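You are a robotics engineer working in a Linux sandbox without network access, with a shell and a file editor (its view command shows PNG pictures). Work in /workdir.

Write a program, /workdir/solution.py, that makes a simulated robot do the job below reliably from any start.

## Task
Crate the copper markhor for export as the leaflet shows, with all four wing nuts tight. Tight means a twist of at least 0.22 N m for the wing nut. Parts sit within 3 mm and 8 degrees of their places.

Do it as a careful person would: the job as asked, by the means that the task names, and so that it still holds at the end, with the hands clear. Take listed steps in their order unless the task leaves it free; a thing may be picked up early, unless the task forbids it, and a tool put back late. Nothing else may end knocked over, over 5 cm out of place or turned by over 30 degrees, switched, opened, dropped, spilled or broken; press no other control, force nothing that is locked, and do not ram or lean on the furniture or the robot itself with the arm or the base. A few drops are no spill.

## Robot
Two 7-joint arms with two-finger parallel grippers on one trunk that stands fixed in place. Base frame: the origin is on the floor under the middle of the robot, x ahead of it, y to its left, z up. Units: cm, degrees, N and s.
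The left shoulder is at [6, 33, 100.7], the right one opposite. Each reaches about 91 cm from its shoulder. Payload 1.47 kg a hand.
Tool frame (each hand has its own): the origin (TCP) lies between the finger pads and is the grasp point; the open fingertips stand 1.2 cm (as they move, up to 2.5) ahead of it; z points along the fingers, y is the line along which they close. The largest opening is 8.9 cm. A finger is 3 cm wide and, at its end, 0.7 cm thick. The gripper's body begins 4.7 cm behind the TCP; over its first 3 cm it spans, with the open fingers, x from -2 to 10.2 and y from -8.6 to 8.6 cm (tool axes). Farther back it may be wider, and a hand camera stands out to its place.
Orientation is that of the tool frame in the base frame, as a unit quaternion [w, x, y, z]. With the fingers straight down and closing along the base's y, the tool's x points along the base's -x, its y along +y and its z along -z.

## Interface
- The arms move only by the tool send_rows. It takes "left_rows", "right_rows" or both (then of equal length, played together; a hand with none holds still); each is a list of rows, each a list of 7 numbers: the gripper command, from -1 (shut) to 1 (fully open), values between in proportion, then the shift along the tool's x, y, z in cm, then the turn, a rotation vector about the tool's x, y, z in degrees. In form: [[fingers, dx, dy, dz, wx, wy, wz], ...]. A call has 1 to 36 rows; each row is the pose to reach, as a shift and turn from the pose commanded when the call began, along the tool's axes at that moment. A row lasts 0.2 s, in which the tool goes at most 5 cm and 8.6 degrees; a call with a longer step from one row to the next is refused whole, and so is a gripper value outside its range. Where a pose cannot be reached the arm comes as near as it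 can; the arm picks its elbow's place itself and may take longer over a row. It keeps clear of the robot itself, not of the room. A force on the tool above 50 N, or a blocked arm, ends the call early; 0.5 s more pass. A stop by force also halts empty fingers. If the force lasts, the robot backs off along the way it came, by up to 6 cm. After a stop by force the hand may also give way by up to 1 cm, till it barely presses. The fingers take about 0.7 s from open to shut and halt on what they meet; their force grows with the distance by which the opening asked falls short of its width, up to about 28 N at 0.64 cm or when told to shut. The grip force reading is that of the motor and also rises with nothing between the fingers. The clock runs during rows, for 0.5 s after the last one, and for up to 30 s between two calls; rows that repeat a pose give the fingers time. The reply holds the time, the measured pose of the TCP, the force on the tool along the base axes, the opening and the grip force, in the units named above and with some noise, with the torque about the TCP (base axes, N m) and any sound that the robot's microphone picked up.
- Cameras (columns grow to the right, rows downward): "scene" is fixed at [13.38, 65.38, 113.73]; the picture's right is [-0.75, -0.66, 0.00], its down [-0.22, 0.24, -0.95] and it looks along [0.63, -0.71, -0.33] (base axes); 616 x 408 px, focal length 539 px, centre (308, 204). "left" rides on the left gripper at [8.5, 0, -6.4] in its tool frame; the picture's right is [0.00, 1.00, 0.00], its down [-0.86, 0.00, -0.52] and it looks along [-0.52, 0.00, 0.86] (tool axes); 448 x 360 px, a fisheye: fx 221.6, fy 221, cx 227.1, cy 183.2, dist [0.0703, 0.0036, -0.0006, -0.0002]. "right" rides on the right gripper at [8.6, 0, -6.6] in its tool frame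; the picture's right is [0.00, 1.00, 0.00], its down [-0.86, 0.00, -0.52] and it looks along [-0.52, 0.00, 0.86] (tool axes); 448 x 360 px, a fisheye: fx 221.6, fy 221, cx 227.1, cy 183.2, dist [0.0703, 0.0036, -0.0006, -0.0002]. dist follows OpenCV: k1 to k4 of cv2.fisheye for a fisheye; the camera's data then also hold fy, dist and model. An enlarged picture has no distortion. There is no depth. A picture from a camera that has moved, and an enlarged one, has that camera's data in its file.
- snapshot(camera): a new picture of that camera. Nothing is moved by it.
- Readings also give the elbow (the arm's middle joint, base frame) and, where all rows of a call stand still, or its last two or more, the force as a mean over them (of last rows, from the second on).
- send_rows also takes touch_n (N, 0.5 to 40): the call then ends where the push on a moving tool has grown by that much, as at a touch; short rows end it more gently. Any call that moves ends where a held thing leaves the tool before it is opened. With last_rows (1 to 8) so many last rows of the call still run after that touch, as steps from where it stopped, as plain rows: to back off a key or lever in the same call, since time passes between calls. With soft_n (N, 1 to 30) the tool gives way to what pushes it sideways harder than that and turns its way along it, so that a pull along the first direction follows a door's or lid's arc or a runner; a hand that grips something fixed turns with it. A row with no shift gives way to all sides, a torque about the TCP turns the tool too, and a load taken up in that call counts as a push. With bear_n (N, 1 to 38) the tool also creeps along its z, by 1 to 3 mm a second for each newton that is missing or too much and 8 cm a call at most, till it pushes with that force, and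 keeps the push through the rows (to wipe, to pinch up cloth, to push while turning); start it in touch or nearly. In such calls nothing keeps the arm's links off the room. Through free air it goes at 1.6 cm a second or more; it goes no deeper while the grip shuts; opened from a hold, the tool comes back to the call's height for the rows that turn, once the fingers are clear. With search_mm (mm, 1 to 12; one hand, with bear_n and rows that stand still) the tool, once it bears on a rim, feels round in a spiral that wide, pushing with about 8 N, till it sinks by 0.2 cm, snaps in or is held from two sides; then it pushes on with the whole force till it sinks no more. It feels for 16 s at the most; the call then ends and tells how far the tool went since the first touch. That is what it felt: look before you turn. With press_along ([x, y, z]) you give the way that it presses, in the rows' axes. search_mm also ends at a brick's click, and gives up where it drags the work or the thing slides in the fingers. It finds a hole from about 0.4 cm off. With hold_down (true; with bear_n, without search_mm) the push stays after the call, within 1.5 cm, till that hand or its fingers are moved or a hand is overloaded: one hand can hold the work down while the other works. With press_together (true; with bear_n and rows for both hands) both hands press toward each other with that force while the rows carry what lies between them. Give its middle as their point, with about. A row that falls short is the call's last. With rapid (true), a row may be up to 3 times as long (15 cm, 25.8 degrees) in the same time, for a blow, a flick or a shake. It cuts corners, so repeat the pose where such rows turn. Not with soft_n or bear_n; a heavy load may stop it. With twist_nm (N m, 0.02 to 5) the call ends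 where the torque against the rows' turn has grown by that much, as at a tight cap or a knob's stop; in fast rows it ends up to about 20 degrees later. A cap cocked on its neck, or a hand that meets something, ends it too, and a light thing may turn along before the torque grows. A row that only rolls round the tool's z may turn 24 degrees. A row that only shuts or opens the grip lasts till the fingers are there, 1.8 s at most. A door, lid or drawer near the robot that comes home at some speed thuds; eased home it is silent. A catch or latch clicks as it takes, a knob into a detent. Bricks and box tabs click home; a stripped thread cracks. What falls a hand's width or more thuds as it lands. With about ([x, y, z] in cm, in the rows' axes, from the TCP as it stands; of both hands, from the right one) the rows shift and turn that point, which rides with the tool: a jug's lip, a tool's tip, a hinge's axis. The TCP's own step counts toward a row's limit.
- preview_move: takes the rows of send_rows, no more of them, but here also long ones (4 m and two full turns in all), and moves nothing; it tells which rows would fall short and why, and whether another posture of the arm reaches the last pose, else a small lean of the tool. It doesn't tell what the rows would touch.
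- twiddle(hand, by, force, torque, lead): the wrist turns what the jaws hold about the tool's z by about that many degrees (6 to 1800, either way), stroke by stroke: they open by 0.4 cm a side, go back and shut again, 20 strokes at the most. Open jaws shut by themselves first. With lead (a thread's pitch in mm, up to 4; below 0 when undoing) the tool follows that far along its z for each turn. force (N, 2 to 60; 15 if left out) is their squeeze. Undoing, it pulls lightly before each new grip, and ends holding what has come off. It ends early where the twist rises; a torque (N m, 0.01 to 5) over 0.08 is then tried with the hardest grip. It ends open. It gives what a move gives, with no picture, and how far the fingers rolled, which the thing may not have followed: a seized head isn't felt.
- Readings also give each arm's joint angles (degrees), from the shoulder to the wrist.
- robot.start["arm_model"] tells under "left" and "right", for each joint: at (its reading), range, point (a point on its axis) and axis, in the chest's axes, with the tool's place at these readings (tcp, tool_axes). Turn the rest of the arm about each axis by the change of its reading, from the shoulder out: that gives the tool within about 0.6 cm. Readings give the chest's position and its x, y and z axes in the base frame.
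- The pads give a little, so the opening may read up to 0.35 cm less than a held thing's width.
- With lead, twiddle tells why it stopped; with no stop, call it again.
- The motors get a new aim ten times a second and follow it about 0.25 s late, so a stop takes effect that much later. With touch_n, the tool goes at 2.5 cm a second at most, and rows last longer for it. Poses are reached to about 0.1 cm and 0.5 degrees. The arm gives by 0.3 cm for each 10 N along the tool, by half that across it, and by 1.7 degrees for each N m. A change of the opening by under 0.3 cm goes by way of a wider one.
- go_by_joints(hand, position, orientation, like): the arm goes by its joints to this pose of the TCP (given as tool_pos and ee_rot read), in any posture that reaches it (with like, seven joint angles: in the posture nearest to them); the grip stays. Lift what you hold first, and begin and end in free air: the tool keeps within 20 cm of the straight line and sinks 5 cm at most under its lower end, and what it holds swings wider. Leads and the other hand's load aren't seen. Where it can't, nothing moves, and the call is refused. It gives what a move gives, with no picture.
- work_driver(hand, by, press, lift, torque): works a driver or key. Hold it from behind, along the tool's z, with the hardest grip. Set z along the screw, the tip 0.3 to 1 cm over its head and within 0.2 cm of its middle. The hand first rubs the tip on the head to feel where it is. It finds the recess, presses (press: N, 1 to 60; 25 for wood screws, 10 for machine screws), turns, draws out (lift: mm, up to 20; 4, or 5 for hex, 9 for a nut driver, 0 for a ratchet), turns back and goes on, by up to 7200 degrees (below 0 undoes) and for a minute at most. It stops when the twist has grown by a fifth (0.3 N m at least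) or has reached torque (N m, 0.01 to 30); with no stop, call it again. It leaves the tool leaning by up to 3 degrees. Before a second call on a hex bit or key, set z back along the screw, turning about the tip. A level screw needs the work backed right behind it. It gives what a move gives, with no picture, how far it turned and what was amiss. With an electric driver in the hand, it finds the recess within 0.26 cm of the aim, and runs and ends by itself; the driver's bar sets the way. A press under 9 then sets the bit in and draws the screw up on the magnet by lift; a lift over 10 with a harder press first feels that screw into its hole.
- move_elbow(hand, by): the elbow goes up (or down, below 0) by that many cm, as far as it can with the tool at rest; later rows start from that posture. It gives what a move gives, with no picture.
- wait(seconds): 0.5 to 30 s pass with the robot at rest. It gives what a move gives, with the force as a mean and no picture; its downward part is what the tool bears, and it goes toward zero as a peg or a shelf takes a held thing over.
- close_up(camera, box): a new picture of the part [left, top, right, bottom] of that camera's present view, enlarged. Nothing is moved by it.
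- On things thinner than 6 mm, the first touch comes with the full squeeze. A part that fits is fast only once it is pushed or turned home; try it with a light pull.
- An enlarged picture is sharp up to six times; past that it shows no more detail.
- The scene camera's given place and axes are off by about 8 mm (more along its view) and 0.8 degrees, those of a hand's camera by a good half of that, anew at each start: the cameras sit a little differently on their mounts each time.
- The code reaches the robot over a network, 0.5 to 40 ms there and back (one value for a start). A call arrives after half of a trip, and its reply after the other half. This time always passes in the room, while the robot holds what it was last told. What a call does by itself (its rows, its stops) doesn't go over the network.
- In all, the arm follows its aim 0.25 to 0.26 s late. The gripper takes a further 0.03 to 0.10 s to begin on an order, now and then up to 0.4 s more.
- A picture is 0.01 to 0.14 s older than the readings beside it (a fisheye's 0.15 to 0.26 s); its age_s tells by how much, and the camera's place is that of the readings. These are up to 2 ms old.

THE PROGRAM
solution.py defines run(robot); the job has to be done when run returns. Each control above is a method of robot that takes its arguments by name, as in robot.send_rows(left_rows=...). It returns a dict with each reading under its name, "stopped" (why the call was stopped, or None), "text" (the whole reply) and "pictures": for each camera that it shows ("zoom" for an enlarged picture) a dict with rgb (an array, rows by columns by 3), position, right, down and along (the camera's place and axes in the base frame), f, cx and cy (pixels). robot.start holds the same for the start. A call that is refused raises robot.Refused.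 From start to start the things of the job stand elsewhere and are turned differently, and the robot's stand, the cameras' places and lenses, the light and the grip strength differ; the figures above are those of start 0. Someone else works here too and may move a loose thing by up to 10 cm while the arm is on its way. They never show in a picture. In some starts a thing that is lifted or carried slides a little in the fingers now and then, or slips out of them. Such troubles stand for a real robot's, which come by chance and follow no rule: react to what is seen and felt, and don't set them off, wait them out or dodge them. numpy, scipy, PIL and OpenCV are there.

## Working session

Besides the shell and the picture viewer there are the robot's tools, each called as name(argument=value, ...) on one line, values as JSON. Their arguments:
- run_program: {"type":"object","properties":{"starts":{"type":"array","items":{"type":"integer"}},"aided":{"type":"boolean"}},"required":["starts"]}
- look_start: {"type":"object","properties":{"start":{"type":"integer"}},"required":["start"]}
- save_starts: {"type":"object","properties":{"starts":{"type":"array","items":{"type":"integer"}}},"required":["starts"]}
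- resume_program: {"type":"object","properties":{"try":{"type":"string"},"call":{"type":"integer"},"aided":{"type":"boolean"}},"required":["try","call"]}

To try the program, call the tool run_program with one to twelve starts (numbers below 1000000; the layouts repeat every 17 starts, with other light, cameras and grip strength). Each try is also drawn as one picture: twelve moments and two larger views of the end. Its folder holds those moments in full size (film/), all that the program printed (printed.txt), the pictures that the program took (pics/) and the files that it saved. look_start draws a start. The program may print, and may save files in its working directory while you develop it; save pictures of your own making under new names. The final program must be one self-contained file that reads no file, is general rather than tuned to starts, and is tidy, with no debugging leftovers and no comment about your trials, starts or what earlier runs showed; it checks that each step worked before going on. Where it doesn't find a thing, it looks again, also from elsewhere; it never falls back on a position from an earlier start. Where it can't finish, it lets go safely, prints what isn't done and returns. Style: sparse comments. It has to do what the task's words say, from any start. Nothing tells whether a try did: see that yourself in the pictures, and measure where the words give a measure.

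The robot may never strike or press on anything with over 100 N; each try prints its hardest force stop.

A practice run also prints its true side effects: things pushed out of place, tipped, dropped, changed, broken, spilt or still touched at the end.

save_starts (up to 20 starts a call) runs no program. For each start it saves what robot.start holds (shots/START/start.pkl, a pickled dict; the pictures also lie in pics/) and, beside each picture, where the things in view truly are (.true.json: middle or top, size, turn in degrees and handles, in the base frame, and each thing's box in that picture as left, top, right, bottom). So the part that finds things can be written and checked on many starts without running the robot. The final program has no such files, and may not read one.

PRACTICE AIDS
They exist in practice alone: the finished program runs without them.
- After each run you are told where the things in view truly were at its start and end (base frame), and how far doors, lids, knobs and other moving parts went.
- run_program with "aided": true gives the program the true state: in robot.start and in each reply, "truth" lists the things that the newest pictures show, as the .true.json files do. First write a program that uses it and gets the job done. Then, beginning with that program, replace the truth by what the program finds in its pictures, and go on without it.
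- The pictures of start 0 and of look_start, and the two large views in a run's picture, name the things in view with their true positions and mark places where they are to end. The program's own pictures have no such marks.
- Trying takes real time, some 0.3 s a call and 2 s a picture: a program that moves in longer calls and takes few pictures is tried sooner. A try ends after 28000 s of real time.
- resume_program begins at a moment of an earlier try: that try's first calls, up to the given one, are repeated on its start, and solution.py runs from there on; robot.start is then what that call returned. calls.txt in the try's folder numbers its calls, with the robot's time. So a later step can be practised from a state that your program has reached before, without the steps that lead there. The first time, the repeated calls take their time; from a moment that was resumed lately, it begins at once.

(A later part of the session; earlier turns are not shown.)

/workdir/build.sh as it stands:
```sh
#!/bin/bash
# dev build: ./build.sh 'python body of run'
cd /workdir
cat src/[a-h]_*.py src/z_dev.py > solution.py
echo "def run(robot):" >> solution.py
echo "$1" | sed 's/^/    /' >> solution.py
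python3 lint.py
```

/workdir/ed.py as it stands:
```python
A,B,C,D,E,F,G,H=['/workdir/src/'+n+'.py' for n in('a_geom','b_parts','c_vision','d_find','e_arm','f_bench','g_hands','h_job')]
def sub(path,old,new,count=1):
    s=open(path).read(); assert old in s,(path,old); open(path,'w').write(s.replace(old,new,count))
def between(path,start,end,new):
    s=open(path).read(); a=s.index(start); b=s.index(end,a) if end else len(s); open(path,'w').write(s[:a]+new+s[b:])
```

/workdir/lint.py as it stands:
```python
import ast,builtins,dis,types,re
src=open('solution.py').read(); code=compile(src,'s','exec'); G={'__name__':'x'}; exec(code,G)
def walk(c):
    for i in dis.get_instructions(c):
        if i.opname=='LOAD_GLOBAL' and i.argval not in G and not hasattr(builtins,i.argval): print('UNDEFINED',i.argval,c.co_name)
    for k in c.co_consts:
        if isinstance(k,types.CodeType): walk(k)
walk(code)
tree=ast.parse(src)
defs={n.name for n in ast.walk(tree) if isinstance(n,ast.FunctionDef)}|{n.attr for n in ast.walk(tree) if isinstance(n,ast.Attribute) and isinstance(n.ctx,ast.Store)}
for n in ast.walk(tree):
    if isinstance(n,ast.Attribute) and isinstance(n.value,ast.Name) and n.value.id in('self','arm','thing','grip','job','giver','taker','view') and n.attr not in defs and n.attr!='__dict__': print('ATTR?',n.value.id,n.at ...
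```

```bash
cd /workdir && grep calibrate runs/031_start10/notes.txt; awk '($1>=296 && $1<=330)||($1>=1115&&$1<=1158)||($1>=1202 && $1<=1257)||($1>=1318&&$1<=1337)||($1>=1398&&$1<=1420)' runs/031_start10/notes.txt | grep -v shares | cut -c1-130
```

```text
21 calibrate right <75.44 -5.02 73.77|0.0 0.0 0.1> [0.92 0.90 0.89 0.96] <0.00 0.01 -0.09|-0.1 -0.1 0.0>
54 calibrate left <75.49 -4.86 73.97|0.0 0.0 0.3> [0.96 0.94 0.93 0.97] <0.04 0.04 1.21|0.1 -0.1 -0.2>
297 crate left 0.79 <57.16 -4.73 73.81|0.0 0.0 1.3>
298 crate right 0.82 <57.12 -4.90 73.81|-0.0 -0.1 1.1>
300 sight post 0.98 <0.10 0.03 0.13|-0.7 0.7 -0.0>
307 down <0.05 -0.02 8.05|0.0 0.2 -0.1> [0.50 -0.90 1.40]
308   ~ row 3 (left hand): it sank and bears again, or is held from two sides []
308 felt [0.30 -0.05 -1.77] [0.10 0.30 0.40]
309 down <0.23 0.04 5.95|1.1 1.0 0.2> [0.20 -1.20 -2.70]
310   ~ row 3 (left hand): it sank and bears again, or is held from two sides []
310 felt [-0.07 -0.01 -0.67] [0.00 0.60 0.00]
311 down <0.24 0.08 5.16|1.4 0.4 0.2> [0.30 0.20 -1.80]
312   ~ row 3 (left hand): it sank and bears again, or is held from two sides []
312 felt [0.02 0.03 -0.52] [-1.20 1.00 0.40]
316 crate left 0.74 <57.14 -4.52 73.78|0.0 0.0 0.9>
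317 crate right 0.84 <57.06 -4.77 73.88|-0.1 -0.1 0.6>
319 sight post 0.95 <-0.15 0.07 -0.01|-0.2 1.2 0.1>
323 down <0.03 -0.01 0.08|0.0 0.0 -0.1> [-1.30 -0.40 1.00]
327 crate left 0.73 <57.11 -4.49 73.80|0.0 0.0 1.1>
328 crate right 0.83 <56.97 -4.78 73.91|-0.2 0.0 0.8>
330 sight post 0.94 <0.09 0.02 0.05|0.2 -0.5 0.4>
330   off post [0.12 0.00 0.05 0.59]
330 == 5 built; real 332 s, clock 439
330 choose post left <0.00 0.00 7.68|180.0 0.0 0.0> <50.94 -13.95 76.00|0.0 0.0 -88.9> 0.69
1115 check lid 0.80 <-0.02 0.03 -0.04|0.0 0.0 -0.0>
1118 gripped lid 2.79 <0.00 -0.03 -0.13|0.2 -0.3 0.2> [-1.00 0.30 0.80]
1124 crate left 0.60 <57.32 -4.80 73.75|0.0 0.0 1.5>
1126 sight lid 0.80 <-0.10 0.04 0.00|-0.3 0.0 -0.0>
1130 down <0.03 -0.01 0.11|-0.0 -0.5 -0.3> [-0.20 -0.60 -1.40]
1132 crate left 0.74 <56.97 -4.29 73.75|0.0 0.0 0.9>
1134 sight lid 0.85 <-0.05 0.08 0.17|-0.5 2.0 -0.1>
1134   off lid [0.51 0.31 0.58 1.53]
1138 crate left 0.69 <56.97 -4.29 73.75|0.0 0.0 0.9>
1140 sight lid 0.85 <0.08 0.06 0.02|-0.2 0.0 0.0>
1146 down <0.06 -0.04 1.99|-0.3 0.0 0.1> [-0.20 0.40 -0.90]
1147   ~ row 3 (right hand): it sank and bears again, or is held from two sides []
1147 felt [0.12 -0.38 -1.99] [-0.50 0.40 -0.10]
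1148 down <-0.26 -0.16 0.02|-0.1 1.3 0.1> [0.90 -0.30 0.10]
1150 crate left 0.77 <56.96 -4.20 73.75|0.0 0.0 0.9>
1152 sight lid 0.80 <-0.07 0.11 0.02|-0.2 -0.8 -0.1>
1152   off lid [0.41 0.12 0.14 0.47]
1156 crate left 0.78 <56.95 -4.22 73.75|0.0 0.0 0.9>
1158 sight lid 0.81 <-0.40 -0.15 -0.04|-0.2 0.1 0.3>
1158   off lid [0.38 0.16 0.08 0.32]
1158 == 15 built; real 1762 s, clock 2039
1158 choose wing nut right <0.00 0.00 2.85|180.0 0.0 0.0> <50.74 -13.65 84.60|0.0 0.0 0.9> 0.67
1202 examine wing nut 0.96 [56.75 -20.41 74.92] 0.37
1202 choose wing nut right <0.00 0.00 2.85|180.0 0.0 0.0> <50.96 -13.98 84.58|0.0 0.0 1.2> 0.11
1205 crate right 0.83 <57.15 -4.49 73.72|0.0 -0.2 1.2>
1206 crate right 0.81 <57.12 -4.50 73.73|0.0 0.0 1.2>
1207 crate right 0.80 <57.12 -4.50 73.73|0.0 0.0 1.2>
1208 crate left 0.75 <57.35 -4.73 73.57|-0.3 0.1 1.2>
1213 check wing nut 0.95 <-0.00 -0.00 0.00|0.0 -0.0 -0.2>
1216 gripped wing nut 1.40 <-0.06 0.02 -0.02|0.0 -0.2 -0.1> [-0.10 0.10 -0.40]
1223 crate left 0.76 <57.12 -4.49 73.73|0.0 0.0 1.2>
1225 rod 1.00 0.73 [-0.04 -0.06 0.00] [-0.14 0.15 0.00]
1225 sight wing nut 0.93 <0.01 0.02 -0.05|-0.0 0.1 0.2>
1231 down <-0.07 -0.08 0.59|-0.0 0.2 0.1> [0.00 0.50 -0.10]
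1232   ~ row 3 (right hand): it sank and bears again, or is held from two sides []
1232 felt [-0.69 -0.65 -0.56] [0.10 0.90 0.80]
1233 down <-0.05 0.79 0.02|-0.5 0.1 -0.4> [0.60 2.70 1.10]
1234 felt [-0.49 -0.88 -0.08] [2.90 3.00 3.10]
1240 crate left 0.76 <56.09 -6.16 73.73|0.0 0.0 -0.8>
1242 rod 0.56 0.77 [-0.42 -0.28 0.00] [-0.15 0.16 0.00]
1242 sight wing nut 0.75 <0.33 0.17 0.11|-0.1 -0.1 2.7>
1245 down <-0.01 0.01 0.66|0.0 0.2 0.1> [0.30 -0.50 -0.60]
1246   ~ row 3 (right hand): it sank and bears again, or is held from two sides []
1246 felt [-0.01 -0.01 -0.62] [0.30 1.60 0.30]
1247 down <-0.00 0.01 0.04|-0.1 -0.0 0.1> [0.00 0.00 0.90]
1249 crate left 0.72 <55.91 -6.46 73.73|0.0 0.0 -0.6>
1251 sight wing nut 0.87 <-0.15 0.01 -0.00|-0.1 0.0 -4.6>
1251   off wing nut [0.05 0.04 0.04 7.38]
1255 crate left 0.74 <55.89 -6.45 73.73|0.0 0.0 -0.6>
1257 sight wing nut 0.86 <-0.09 0.08 0.13|-0.5 -0.3 -6.2>
1257   off wing nut [0.02 0.14 0.43 54.50]
1257 == 16 built; real 1939 s, clock 2197
1257 choose wing nut right <0.00 0.00 2.85|180.0 0.0 0.0> <62.34 2.82 84.58|0.0 0.0 -0.6> 0.61
1321 crate left 0.77 <55.91 -6.47 73.69|0.0 0.0 -0.6>
1323 rod 0.98 0.84 [0.05 0.03 0.00] [0.13 -0.06 0.00]
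1323 sight wing nut 0.97 <-0.07 0.07 -0.14|-0.0 0.6 0.2>
1325 down <0.04 -0.02 0.62|0.1 0.0 0.0> [-0.20 1.00 -0.50]
1326   ~ row 3 (right hand): it sank and bears again, or is held from two sides []
1326 felt [-0.22 0.05 -0.59] [-0.10 2.80 0.10]
1327 down <0.15 0.01 0.01|-0.4 -0.0 0.0> [1.50 2.50 -0.60]
1329 crate left 0.78 <55.80 -6.40 73.69|0.0 0.0 0.3>
1331 sight wing nut 0.91 <0.10 0.06 0.05|0.0 0.3 0.1>
1331   off wing nut [0.07 0.06 0.07 0.94]
1335 crate left 0.78 <55.80 -6.41 73.69|0.0 0.0 0.3>
1337 sight wing nut 0.93 <-0.21 -0.05 0.06|-0.5 0.6 -0.6>
1337   off wing nut [0.19 0.08 0.36 37.55]
1337 == 17 built; real 2057 s, clock 2319
1337 choose wing nut right <0.00 0.00 2.85|180.0 0.0 0.0> <49.41 2.91 84.54|0.0 0.0 0.3> 0.65
1400 crate left 0.76 <55.83 -6.39 73.71|0.0 0.0 0.1>
1402 rod 0.93 0.72 [0.07 -0.09 0.00] [0.02 0.04 0.00]
1402 sight wing nut 0.96 <0.08 0.06 0.20|-0.0 0.1 -0.3>
1408 down <0.09 -0.07 0.58|0.2 0.2 -0.1> [-0.40 -0.20 0.50]
1409   ~ row 3 (right hand): it sank and bears again, or is held from two sides []
1409 felt [0.12 -0.35 -0.62] [-0.80 1.10 -0.50]
1410 down <-0.21 0.06 -0.05|0.5 -0.8 -0.2> [0.80 0.60 -0.30]
1412 crate left 0.75 <55.86 -6.41 73.71|0.0 0.0 0.1>
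1414 sight wing nut 0.91 <0.01 0.06 0.03|-0.0 0.1 -0.2>
1414   off wing nut [0.29 0.04 0.04 0.85]
1418 crate left 0.75 <55.86 -6.42 73.71|0.0 0.0 0.1>
1420 sight wing nut 0.95 <-0.26 0.04 0.00|0.0 -0.4 -0.0>
1420   off wing nut [0.13 0.23 0.30 53.00]
1420 == 19 built; real 2150 s, clock 2425
```

```bash
cd /workdir/src && ls -la && wc -l *.py && cat build.sh && cat ed.py
```

```text
total 128
drwxr-xr-x  2 agent agent  4096 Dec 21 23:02 .
drwxr-xr-x 10 agent agent  4096 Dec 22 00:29 ..
-rw-r--r--  1 agent agent  7790 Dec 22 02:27 a_geom.py
-rw-r--r--  1 agent agent  4826 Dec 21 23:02 b_parts.py
-rw-r--r--  1 agent agent  7951 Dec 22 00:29 c_vision.py
-rw-r--r--  1 agent agent  4917 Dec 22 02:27 d_find.py
-rw-r--r--  1 agent agent 11358 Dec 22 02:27 e_arm.py
-rw-r--r--  1 agent agent 16651 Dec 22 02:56 f_bench.py
-rw-r--r--  1 agent agent 18500 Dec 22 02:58 g_hands.py
-rw-r--r--  1 agent agent 15814 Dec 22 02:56 h_job.py
-rw-r--r--  1 agent agent   273 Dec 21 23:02 i_run.py
-rw-r--r--  1 agent agent  2293 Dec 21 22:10 x_drop.py
-rw-r--r--  1 agent agent  1268 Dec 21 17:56 x_survey.py
-rw-r--r--  1 agent agent  4525 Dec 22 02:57 z_dev.py
  207 a_geom.py
  101 b_parts.py
  162 c_vision.py
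   82 d_find.py
  250 e_arm.py
  313 f_bench.py
  331 g_hands.py
  336 h_job.py
    8 i_run.py
   29 x_drop.py
   16 x_survey.py
   67 z_dev.py
 1902 totalcat: build.sh: No such file or directory
```

```bash
cd /workdir/src && cat a_geom.py b_parts.py e_arm.py
```

```text
"""Crates the markhor: foam bed, markhor, posts, two tiers of slats, lid, wing nuts.

Lengths are in cm, angles in degrees; poses are 4x4 matrices in the base frame.
"""
import copy
import itertools
from collections import namedtuple

import cv2
import numpy as np
from scipy.ndimage import maximum_filter1d
from scipy.spatial import cKDTree
from scipy.spatial.transform import Rotation


class Trouble(Exception):
    """A step did not work."""


class Impasse(Exception):
    """The job cannot go on."""


# ---------------------------------------------------------------- geometry

def pose(at=(0, 0, 0), turn=(0, 0, 0)):
    T = np.eye(4)
    T[:3, :3] = Rotation.from_rotvec(np.radians(turn)).as_matrix()
    T[:3, 3] = at
    return T


def flat(x=0, y=0, z=0, yaw=0):
    return pose((x, y, z), (0, 0, yaw))


def pointing(azimuth, tilt=0, lean=0):
    """Fingers down, camera toward the azimuth; tilted toward the camera and leant along the jaws."""
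    return flat(yaw=azimuth) @ pose(turn=(0, -tilt, 0)) @ pose(turn=(180 + lean, 0, 0))


def inverse(T):
    return np.linalg.inv(T)


def apply(T, points):
    return np.asarray(points, float) @ T[:3, :3].T + T[:3, 3]


def moved(T, by):
    return pose(by) @ T


def lifted(T, dz):
    return moved(T, (0, 0, dz))


def turn_of(T):
    return np.degrees(Rotation.from_matrix(T[:3, :3]).as_rotvec())


def yaw_of(T):
    return np.degrees(np.arctan2(T[1, 0], T[0, 0]))


def tilt_of(T):
    return np.degrees(np.arccos(np.clip(T[2, 2], -1, 1)))


def wrap(angle, period=360):
    return (angle + period / 2) % period - period / 2


def sine(angle):
    return np.sin(np.radians(angle))


def norm(v):
    return np.linalg.norm(v, axis=-1)


def unit(v):
    return v / np.maximum(norm(v), 1e-12)[..., None]


def apart(A, B):
    return norm(A[:3, 3] - B[:3, 3])


def as_boxes(rows):
    return np.sort(np.array(rows, float).reshape(-1, 3, 2), axis=2)


def corners_of(boxes):
    return np.array([corner for box in boxes for corner in itertools.product(*box)])


def depth_in(points, boxes):
    """How deep each point lies in the boxes; negative outside."""
    if not len(boxes):
        return np.full(len(points), -99.0)
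    out = np.maximum(boxes[None, :, :, 0] - points[:, None], points[:, None] - boxes[None, :, :, 1])
    return -(norm(np.maximum(out, 0)) + np.minimum(out.max(2), 0)).min(1)


def hidden(points, eye, boxes):
    """Whether the boxes stand between each point and the eye."""
    way = eye - points
    way = np.where(abs(way) < 1e-9, 1e-9, way)
    enter, leave = 0, 1
    for k in range(3):
        a, b = ((boxes[:, k, end] - points[:, k, None]) / way[:, k, None] for end in (0, 1))
        enter, leave = np.maximum(enter, np.minimum(a, b)), np.minimum(leave, np.maximum(a, b))
    return (leave > enter).any(1)


def along(a, b, step):
    a, b = np.array(a, float), np.array(b, float)
    n = max(1, int(norm(b[:3] - a[:3]) / step))
    return a + (b - a) * ((np.arange(n) + 0.5) / n)[:, None]


def points_in(box):
    spans = [along([low], [high], 0.8)[:, 0] for low, high in box]
    return np.array(list(itertools.product(*spans)))


class Shape:
    """A part as boxes, level rings (x, y, z, radius), lines and round limbs (two such rings)."""

    def __init__(self, boxes=(), rings=(), lines=(), limbs=(), cover=(), step=0.3, period=180, height=0, colour=None):
        """It looks the same when turned by the period and, if it has a height, when upside down."""
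        self.colour = colour
        flips = [np.eye(4)] + [pose((0, 0, height), (180, 0, 0))] * bool(height)
        self.turns = [flip @ flat(yaw=yaw) for flip in flips for yaw in range(0, 360, period)]
        self.boxes = as_boxes(list(boxes) + list(cover))
        rows = [row for box in as_boxes(boxes) for row in self.box_edges(box, step)]
        for x, y, z, r in rings:
            for a in np.linspace(0, 2 * np.pi, 16, endpoint=False):
                rows.append([x + r * np.cos(a), y + r * np.sin(a), z, -np.sin(a), np.cos(a), 0, 0, 0, 0.02])
        for a, b in lines:
            rows += [[*p, *unit(np.subtract(b, a)), 0, 0, 0.02] for p in along(a, b, step)]
        self.edges = np.array(rows).reshape(-1, 9)
        self.balls = np.array([[*p, *unit(np.subtract(b, a)[:3]), k] for k, (a, b) in enumerate(limbs)
                               for p in along(a, b, step)]).reshape(-1, 8)
        self.inner = np.concatenate([self.balls[:, :3], *map(points_in, self.boxes)])
        self.finish()

    def finish(self):
        self.hull = np.r_[np.c_[self.edges[::2, :3], np.zeros(len(self.edges[::2]))], self.balls[:, :4]]
        body = np.r_[self.edges[:, :3], self.balls[:, :3], corners_of(self.boxes).reshape(-1, 3)]
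        self.bounds = np.array([body.min(0), body.max(0)])
        self.corners = corners_of([self.bounds.T])
        self.middle = self.bounds.mean(0)

    def joined(self, other, T, seen=True):
        """With another shape added, at a pose that is square to the axes; unless seen it only hides."""
        whole = copy.copy(self)
        corners = apply(T, other.boxes.transpose(0, 2, 1)).transpose(0, 2, 1)
        whole.boxes = np.r_[self.boxes, np.sort(corners, axis=2)]
        if seen:
            edges = other.edges.reshape(-1, 3, 3) @ T[:3, :3].T
            edges[:, 0] += T[:3, 3]
            whole.edges = np.r_[self.edges, edges.reshape(-1, 9)]
        whole.finish()
        return whole

    def resting(self, turn, floor=0):
        """The pose in which it lies turned so, over the origin and with its lowest point on the floor."""
        T = pose(turn=turn)
        T[:3, 3] = -apply(T, self.middle)
        return lifted(T, floor - apply(T, self.corners)[:, 2].min())

    def gap(self, points, axes=3):
        """How far the points are from the shape; with two axes, as seen from above."""
        to_balls = norm(points[:, None, :axes] - self.balls[:, :axes]) - self.balls[:, 3]
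        return np.minimum(-depth_in(points[:, :axes], self.boxes[:, :axes]), to_balls.min(1, initial=99))

    def misfit(self, T, goal):
        """How far the pose is from the goal: along x and y, in height at the worst corner, and in angle."""
        off = min((inverse(goal) @ T @ turn for turn in self.turns), key=lambda D: norm(turn_of(D)))
        shifts = apply(off, self.corners) - self.corners
        return abs(np.r_[shifts.mean(0)[:2], abs(shifts[:, 2]).max(), norm(turn_of(off))])

    def box_edges(self, box, step):
        axes = np.eye(3)
        for i, j, k in (0, 1, 2), (1, 2, 0), (2, 0, 1):
            for sj, sk in itertools.product((0, 1), repeat=2):
                base = axes[j] * box[j, sj] + axes[k] * box[k, sk]
                points = along(base + axes[i] * box[i, 0], base + axes[i] * box[i, 1], step)
                u, v = 0.02 * axes[j] * (2 * sj - 1), 0.02 * axes[k] * (2 * sk - 1)
                sharp = np.all([depth_in(points + d, self.boxes) < 0 for d in (u - v, v - u, u + v)], 0)
                yield from ([*p, *axes[i], *(u + v)] for p in points[sharp])

    def outline(self, eye):
        """Points and directions of the edges seen from the eye."""
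        edges = self.edges[~hidden(self.edges[:, :3] + self.edges[:, 6:], eye, self.boxes), :6]
        if len(self.balls):
            centre, radius, axis, limb = np.split(self.balls, [3, 4, 7], axis=1)
            side = radius * unit(np.cross(eye - centre, axis))
            rim, axis, limb = np.r_[centre + side, centre - side], np.r_[axis, -axis], np.r_[limb, limb]
            off = norm(np.cross(centre[None] - rim[:, None], unit(eye - rim)[:, None]))
            covered = ((off < radius.T - 0.02) & (limb != limb[:len(centre)].T)).any(1)
            edges = np.r_[edges, np.c_[rim, axis][~covered & ~hidden(rim, eye, self.boxes)]]
        return edges[:, :3], edges[:, 3:]


# ---------------------------------------------------------------- the kit

ROD_X, ROD_Y, ROD_TOP = 6.35, 9.34, 11.73
FLOOR, RIM, TIER = 2.2, 2.8, 3.7
LID_SEAT, LID_THICK = FLOOR + 2 * TIER, 0.9
LID_TOP = LID_SEAT + LID_THICK
SIGNS = (-1, 1)
CORNERS = [(i * ROD_X, j * ROD_Y) for i in SIGNS for j in SIGNS]


def copper(rgb):
    red = (rgb[..., 0] - rgb[..., 1]) / (rgb[..., 0] + rgb[..., 1] + 20)
    return np.clip(np.maximum((red - 0.02) / 0.18, (rgb[..., 0] + rgb[..., 2] - 370) / 40), 0, 1)


def wood(rgb):
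    return np.clip((rgb[..., 1] - rgb[..., 2]) / (rgb[..., 1] + rgb[..., 2] + 20) / 0.1, 0, 1)


def grey(rgb):
    return np.clip(2 - np.ptp(rgb, axis=-1) / (rgb.sum(-1) + 60) / 0.06, 0, 1)


def slat_shape(half):
    tabs = [[i * half, i * (half - 1.54), -0.29, 0.29, 0, TIER] for i in SIGNS]
    return Shape([[-half, half, -0.29, 0.29, 0.52, TIER - 0.52], *tabs], height=TIER, colour=wood)


def pallet_shape():
    a, b, wall = 8.19, 11.17, 0.47
    rim = [box for i in SIGNS for box in ([i * a, i * (a - wall), -b, b, FLOOR, RIM],
                                          [-a, a, i * b, i * (b - wall), FLOOR, RIM])]
    return Shape(rim, rings=[(x, y, ROD_TOP, 0.19) for x, y in CORNERS],
                 limbs=[((x, y, 3, 0.29), (x, y, ROD_TOP - 0.3, 0.29)) for x, y in CORNERS],
                 cover=[[-a, a, -b, b, 0, FLOOR]], step=0.5, colour=wood)


def markhor_shape():
    chains = [
        [(-2.41, 2.38, 0, 1.26), (-0.45, 2.65, -0.12, 1.13), (0.92, 2.45, -0.11, 1.32)],
        [(1.56, 1.32, 0.09, 0.75), (2.04, 0.33, 0, 0.64), (2.32, -0.59, -0.06, 0.65)],
        [(2.29, -0.78, -0.08, 0.78), (2.97, -0.72, -0.22, 0.59), (3.88, -0.47, -0.2, 0.31)],
        [(2.41, 3.21, -0.19, 0.39), (2.8, 2.16, -0.25, 0.45), (3.0, 1.17, -0.23, 0.54), (3.09, 0.19, -0.2, 0.52)],
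        [(2.0, 2.7, -0.1, 0.6), (2.3, 1.5, -0.1, 0.7), (2.6, 0.3, -0.1, 0.6)],
        [(-2.59, 3.0, -0.04, 0.69), (-2.93, 2.11, -0.04, 0.73)],
        [(-3.39, 1.79, 0.09, 0.31), (-4.14, 1.1, 0.11, 0.1)],
        [(1.25, 3.61, 0.58, 0.46), (1.04, 5.43, 0.57, 0.23), (0.78, 6.72, 0.56, 0.19), (0.99, 7.44, 0.52, 0.21)],
        [(1.6, 3.61, -0.89, 0.43), (2.17, 5.44, -1.08, 0.23), (2.16, 6.85, -1.12, 0.19), (2.34, 7.45, -1.05, 0.2)],
        [(-2.03, 3.47, 0.69, 0.67), (-1.92, 4.17, 0.72, 0.47), (-2.67, 5.36, 0.75, 0.22), (-2.16, 7.45, 0.68, 0.19)],
        [(-2.42, 3.31, -0.72, 0.57), (-2.49, 4.21, -0.74, 0.43), (-3.49, 5.25, -0.74, 0.23), (-3.0, 7.39, -0.85, 0.2)],
        [(2.16, -1.67, 0.16, 0.24), (1.71, -4.13, 1.15, 0.24), (1.0, -7.03, 2.72, 0.05)],
        [(2.2, -1.61, -0.34, 0.25), (1.57, -4.05, -1.18, 0.22), (0.8, -7.15, -2.51, 0.07)]]
    return Shape(limbs=[pair for chain in chains for pair in zip(chain, chain[1:])],
                 step=0.25, period=360, colour=copper)


def nut_shape():
    wing = (0.95, 0.08), (1.68, 1.1), (1.58, 1.76), (1.15, 1.76), (0.7, 0.93)
    lines = [((i * xa, j * 0.13, za), (i * xb, j * 0.13, zb)) for i in SIGNS for j in SIGNS
             for (xa, za), (xb, zb) in zip(wing, wing[1:])]
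    plates = [[i * a, i * b, -0.11, 0.11, low, high] for i in SIGNS
              for a, b, low, high in ((0.6, 1.1, 0.35, 0.85), (0.9, 1.4, 0.75, 1.25), (1.15, 1.58, 1.0, 1.7))]
    return Shape(rings=[(0, 0, 0.86, 0.62), (0, 0, 0.86, 0.4)], lines=lines, step=0.1,
                 cover=[[-0.45, 0.45, -0.45, 0.45, 0, 0.8], *plates], colour=grey)


SHAPES = {
    "pallet": pallet_shape(),
    "foam": Shape([[-5.37, 5.37, -2.78, 2.78, 0, 1.95],
                   *[[i * 5.37, i * 4.73, -2.78, 2.78, 0, 3.26] for i in SIGNS]], colour=grey),
    "markhor": markhor_shape(),
    "post": Shape([[-0.68, 0.68, -0.68, 0.68, 0, 7.4],
                   *[[i * 0.38, i * 1.28, j * 0.38, j * 1.28, 0, 7.4] for i in SIGNS for j in SIGNS]],
                  rings=[(0, 0, 7.4, 0.36), (0, 0, -0.03, 0.36)], step=0.25, period=90, height=7.4, colour=wood),
    "long slat": slat_shape(8.6),
    "short slat": slat_shape(5.6),
    "lid": Shape([[-10.66, 10.66, -7.67, 7.67, 0, LID_THICK], [-5.3, 5.3, -1.36, 1.36, 0, 2.4]],
                 rings=[(y, x, LID_THICK, 0.37) for x, y in CORNERS], step=0.5, colour=wood),
    "wing nut": nut_shape(),
}
ROD = Shape(rings=[(0, 0, ROD_TOP, 0.19), (0, 0, LID_TOP, 0.37)], step=0.1,
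            limbs=[((0, 0, LID_TOP, 0.29), (0, 0, ROD_TOP - 0.3, 0.29))])


class Thing:
    def __init__(self, kind, T, strayed=False):
        self.kind, self.pose, self.strayed = kind, T, strayed
        self.shape, self.place = SHAPES[kind], None

    @property
    def middle(self):
        return apply(self.pose, self.shape.middle)

    @property
    def upright(self):
        return min(tilt_of(self.pose @ turn) for turn in self.shape.turns) < 15

    def gap(self, points, axes=3):
        return self.shape.gap(apply(inverse(self.pose), points), axes)


# ---------------------------------------------------------------- the robot

OPEN = 8.88
ARM_SPAN, WRIST_BACK, WRIST_ASIDE = 64.88, 24.7, 7.6


def fingertip(width):
    """How far the fingertips stand ahead of the TCP."""
    return 2.5 - 5.5 * (1 - np.sqrt(1 - ((width / 2 - 0.82) / 5.5) ** 2))


def gripper_boxes(width, margin=0.0):
    """The gripper in its tool frame, grown by the margin everywhere but between the pads."""
    w, tip = width / 2 + 1.3 * margin, fingertip(width)
    rows = [[-2.5, 2.5, -5.2, 5.2, -14, -4.7], [-3.7, 3.7, -4.8, 4.8, -24, -9], [-5.8, -3, -1.5, 1.5, -12, -7.5]]
    for i in SIGNS:
        rows += [[-1.5, 1.5, i * w, i * (w + 0.7), tip - 5, tip],
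                 [-1.1, 1.1, i * w, i * (w + 1.35), tip - 5, tip - 1.3],
                 [-1.6, 1.6, i * w, i * (w + 1.6), tip - 7, tip - 3.9],
                 [-0.9, 0.9, i * w, i * (w + 3.2), tip - 7, tip - 4.7],
                 [-0.9, 0.9, i * w, i * (5.2 + 0.8 * w), tip - 9.5, tip - 5.7]]
    return as_boxes(rows) + [-margin, margin]


def hand_boxes(width):
    """The gripper with its camera."""
    return np.r_[gripper_boxes(width), as_boxes([[7.3, 10.6, -1.7, 1.7, -10.5, -6], [3, 8, -0.8, 0.8, -13, -8.3]])]


class Camera:
    def __init__(self, arm):
        self.arm, self.rig, self.name = arm, arm.rig, arm.side
        self.error, self.gain = np.eye(4), np.ones(3, np.float32)
        self.wide = View(self.rig.robot.start["pictures"][self.name], self, [])
        self.mount = inverse(arm.pose) @ self.wide.given

    def take(self, points=None):
        """A picture, enlarged around the points."""
        box = None
        if points is not None:
            size = np.array(self.wide.image.shape[1::-1])
            uv = np.clip(self.wide.pixels(points, self.arm.pose @ self.mount @ self.error), 0, size)
            side = np.clip(np.ptp(uv, axis=0).max() + 16, 70, None)
            if side < 320:
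                corner = np.clip((uv.min(0) + uv.max(0) - side) / 2, 0, size - side)
                box = [int(v) for v in (*corner, *(corner + side))]
        reply = self.rig.robot.close_up(camera=self.name, box=box) if box else self.rig.robot.snapshot(camera=self.name)
        screens = [(gripper_boxes(arm.width, 0.2), arm.pose) for arm in self.rig.arms.values()]
        view = View(reply["pictures"]["zoom" if box else self.name], self, screens)
        view.given = moved(view.given, self.arm.offset)
        return view


class Arm:
    def __init__(self, rig, side):
        self.rig, self.side, self.grip, self.offset = rig, side, 1.0, np.zeros(3)
        self.sign = 1 if side == "left" else -1
        self.held = self.clasp = self.hold = None
        self.model = rig.reading["arm_model"][side]
        self.chest = pose(rig.reading["chest position"])
        self.chest[:3, :3] = np.array(rig.reading["chest axes"]).T
        self.shoulder = apply(self.chest, self.model["point"][1])
        self.camera = Camera(self)

    def read(self, name):
        return np.array(self.rig.reading[f"{self.side}_{name}"], float)

    @property
    def pose(self):
        T = pose(self.read("tool_pos") + self.offset)
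        T[:3, :3] = Rotation.from_quat(np.roll(self.read("ee_rot"), -1)).as_matrix()
        return T

    @property
    def width(self):
        return float(self.read("gripper_width"))

    @property
    def load(self):
        """The pose of the thing that is held."""
        return self.pose @ inverse(self.hold)

    def bearing(self, point):
        return np.degrees(np.arctan2(point[1] - self.shoulder[1], point[0] - self.shoulder[0]))

    def roll(self, T):
        return wrap(yaw_of(T) - self.bearing(T[:3, 3]))

    def spare(self, T):
        """How much reach is left at this pose of the tool."""
        way = T[:3, 3] - WRIST_BACK * T[:3, 2] - self.shoulder
        ahead = way @ T[:3, 2]
        return ARM_SPAN - np.hypot(ahead, norm(way - ahead * T[:3, 2]) - WRIST_ASIDE)

    def can_take(self, T, rise):
        """Whether the hand can work at this pose and rise from it."""
        spares = self.spare(T), self.spare(lifted(T, rise))
        return tilt_of(T) > 117 and abs(self.roll(T)) < 150 and min(spares) > 0.8 and max(spares) < 32

    def posture(self, goal):
        """Joint angles for the pose, with the elbow up and the arm untwisted."""
        M = self.model
        goal = inverse(self.chest) @ goal
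        facing = np.degrees(np.arctan2(goal[1, 3] - M["point"][1][1], goal[0, 3] - M["point"][1][0]))
        q = np.array([-self.sign * facing, 30, 0, 90, 0, 55, self.sign * wrap(yaw_of(goal) - facing)])
        for it in range(60):
            T, axes, points = np.eye(4), [], []
            for axis, point, angle in zip(unit(np.array(M["axis"])), np.array(M["point"]), q - M["at"]):
                axes.append(T[:3, :3] @ axis)
                points.append(apply(T, point))
                T = T @ pose(point, axis * angle) @ pose(-point)
            T = T @ pose(M["tcp"])
            T[:3, :3] = T[:3, :3] @ np.array(M["tool_axes"]).T
            miss = np.r_[goal[:3, 3] - T[:3, 3], 20 * np.radians(turn_of(goal @ inverse(T)))]
            J = np.r_[np.cross(axes, T[:3, 3] - np.array(points)).T, 20 * np.array(axes).T]
            K = J.T @ np.linalg.inv(J @ J.T + 0.5 * np.eye(6))
            untwist = -np.radians(q) * [0, 0, 0.3, 0, 0.1, 0, 0] * (it < 45)
            step = K @ miss + untwist - K @ J @ untwist
            q = q + np.degrees(step * min(1, 0.3 / max(abs(step).max(), 1e-9)))
        return q

    def reachable(self, T, spare=0.8):
        while self.spare(T) < spare:
            T = moved(T, unit(self.shoulder - T[:3, 3]) * [0.3, 0.3, 0])
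        return T

    def between(self, A, B, shifted, turned):
        """A pose on the way from A to B, rolled the way round that the wrist allows."""
        yaw = self.roll(B) - self.roll(A) + self.bearing(B[:3, 3]) - self.bearing(A[:3, 3])
        rest = turn_of(inverse(flat(yaw=yaw) @ A) @ B)
        T = flat(yaw=yaw * turned) @ A @ pose(turn=rest * turned)
        T[:3, 3] = A[:3, 3] + (B - A)[:3, 3] * shifted
        return T

    def send(self, rows, **options):
        return self.rig.call("send_rows", **{f"{self.side}_rows": rows}, **options)

    def follow(self, way, speed=4.0, still=0, **options):
        """Moves through poses that lie close together, with a soft start and end; tells if it was stopped."""
        way = [self.pose, *way]
        steps = [inverse(A) @ B for A, B in zip(way, way[1:])]
        effort = np.cumsum([0] + [max(norm(S[:3, 3]), norm(turn_of(S)) / 2) / speed + 1e-6 for S in steps])
        calls = int(effort[-1] / min(22, 80 / speed)) + 1
        count = int(1.5 * effort[-1] / calls) + 1
        t = np.arange(1, count + 1) / count
        for call in range(calls):
            back, rows = inverse(self.pose), []
            for at in np.interp((call + t * t * (3 - 2 * t)) / calls * effort[-1], effort, range(len(way))):
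                k = min(int(at), len(steps) - 1)
                S = back @ way[k] @ pose(steps[k][:3, 3] * (at - k), turn_of(steps[k]) * (at - k))
                rows.append([self.grip, *S[:3, 3].tolist(), *turn_of(S).tolist()])
            if self.send(rows + rows[-1:] * still, **options):
                return True
        return False

    def go(self, goal, speed=4.0, **options):
        now = self.pose
        return self.follow([self.between(now, goal, s, s) for s in np.linspace(0.05, 1, 20)], speed, **options)

    def arrived(self, goal):
        if apart(self.pose, goal) > 1 or norm(turn_of(inverse(goal) @ self.pose)) > 4:
            raise Trouble(f"the {self.side} arm did not get where it was sent")

    def travel(self, goal, speed=4.0):
        self.go(goal, speed)
        self.arrived(goal)

    def push(self, goal, force):
        """Moves gently till something resists twice over; gives the distance that is left."""
        way = unit((self.pose - goal)[:3, 3])
        for _ in range(6):
            before = self.pose
            if not self.go(goal, 2, touch_n=force) or apart(self.pose, before) < 0.6 or apart(self.pose, goal) < 0.6:
                break
        return (self.pose - goal)[:3, 3] @ way

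    def feel_in(self, force, search):
        """Feels round for the way down; tells whether the tool sank."""
        before = self.pose
        self.send([[self.grip] + [0] * 6] * 3, bear_n=force, search_mm=search, press_along=(-before[2, :3]).tolist())
        note("felt", (self.pose - before)[:3, 3], self.read("contact_force"))  #D
        return self.pose[2, 3] < before[2, 3] - 0.2

    def spin(self, angle, step, **options):
        """Rolls the tool about its own axis; tells if it was stopped."""
        count = int(np.ceil(abs(angle) / step))
        return self.send([[self.grip, 0, 0, 0, 0, 0, angle * (k + 1) / count] for k in range(count)], **options)

    def twist(self):
        """The torque that resists a clockwise turn, as the mean of a few readings."""
        readings = [self.read("wrist_torque")[2]]
        for _ in range(2):
            self.rig.rest()
            readings.append(self.read("wrist_torque")[2])
        return np.mean(readings)

    def swing(self, goal):
        """A move by the joints, through free air."""
        quat = np.roll(Rotation.from_matrix(goal[:3, :3]).as_quat(), 1)
        try:
            self.rig.call("go_by_joints", hand=self.side, position=goal[:3, 3].tolist(),
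                          orientation=quat.tolist(), like=self.posture(goal).tolist())
        except Trouble:
            self.go(goal)
        self.arrived(goal)

    def settle(self, goal, point=(0, 0, 0), within=0.04):
        """Small corrections till the point, which rides with the tool, is where the goal has it."""
        for _ in range(5):
            if norm((apply(self.pose, point) - apply(goal, point))[:2]) < within and apart(self.pose, goal) < 0.3:
                break
            self.go(goal, 1.5, still=1)

    def jaws(self, width):
        """Sets the opening; 0 grips."""
        grip = float(np.clip(2 * width / OPEN - 1, -1, 1))
        if grip != self.grip:
            self.grip, self.held = grip, None
            self.send([[grip, 0, 0, 0, 0, 0, 0]])

    def viewpoint(self, point, distance, azimuth, tilt=31, lean=0):
        """The tool pose from which the hand's camera looks at the point."""
        T = pointing(azimuth, tilt, lean)
        return moved(T, np.array(point) - apply(T @ self.camera.mount, (0, 0, distance)))


class Rig:
    def __init__(self, robot):
        self.robot, self.reading = robot, robot.start
        self.arms = {side: Arm(self, side) for side in ("left", "right")}

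    def call(self, name, **arguments):
        try:
            self.reading = getattr(self.robot, name)(**arguments)
        except self.robot.Refused as refusal:
            raise Trouble(f"a move was refused ({refusal})") from None
        stopped = self.reading["stopped"]
        for arm in self.arms.values():
            if arm.held and arm.width < 0.15:
                thing, arm.held = arm.held, None
                thing.pose = arm.load
                raise Trouble(f"the {thing.kind} slipped out of the {arm.side} hand")
        if stopped and "left the tool" in stopped:
            raise Trouble("something slipped out of a hand")
        return stopped

    def rest(self):
        self.call("wait", seconds=0.5)
```

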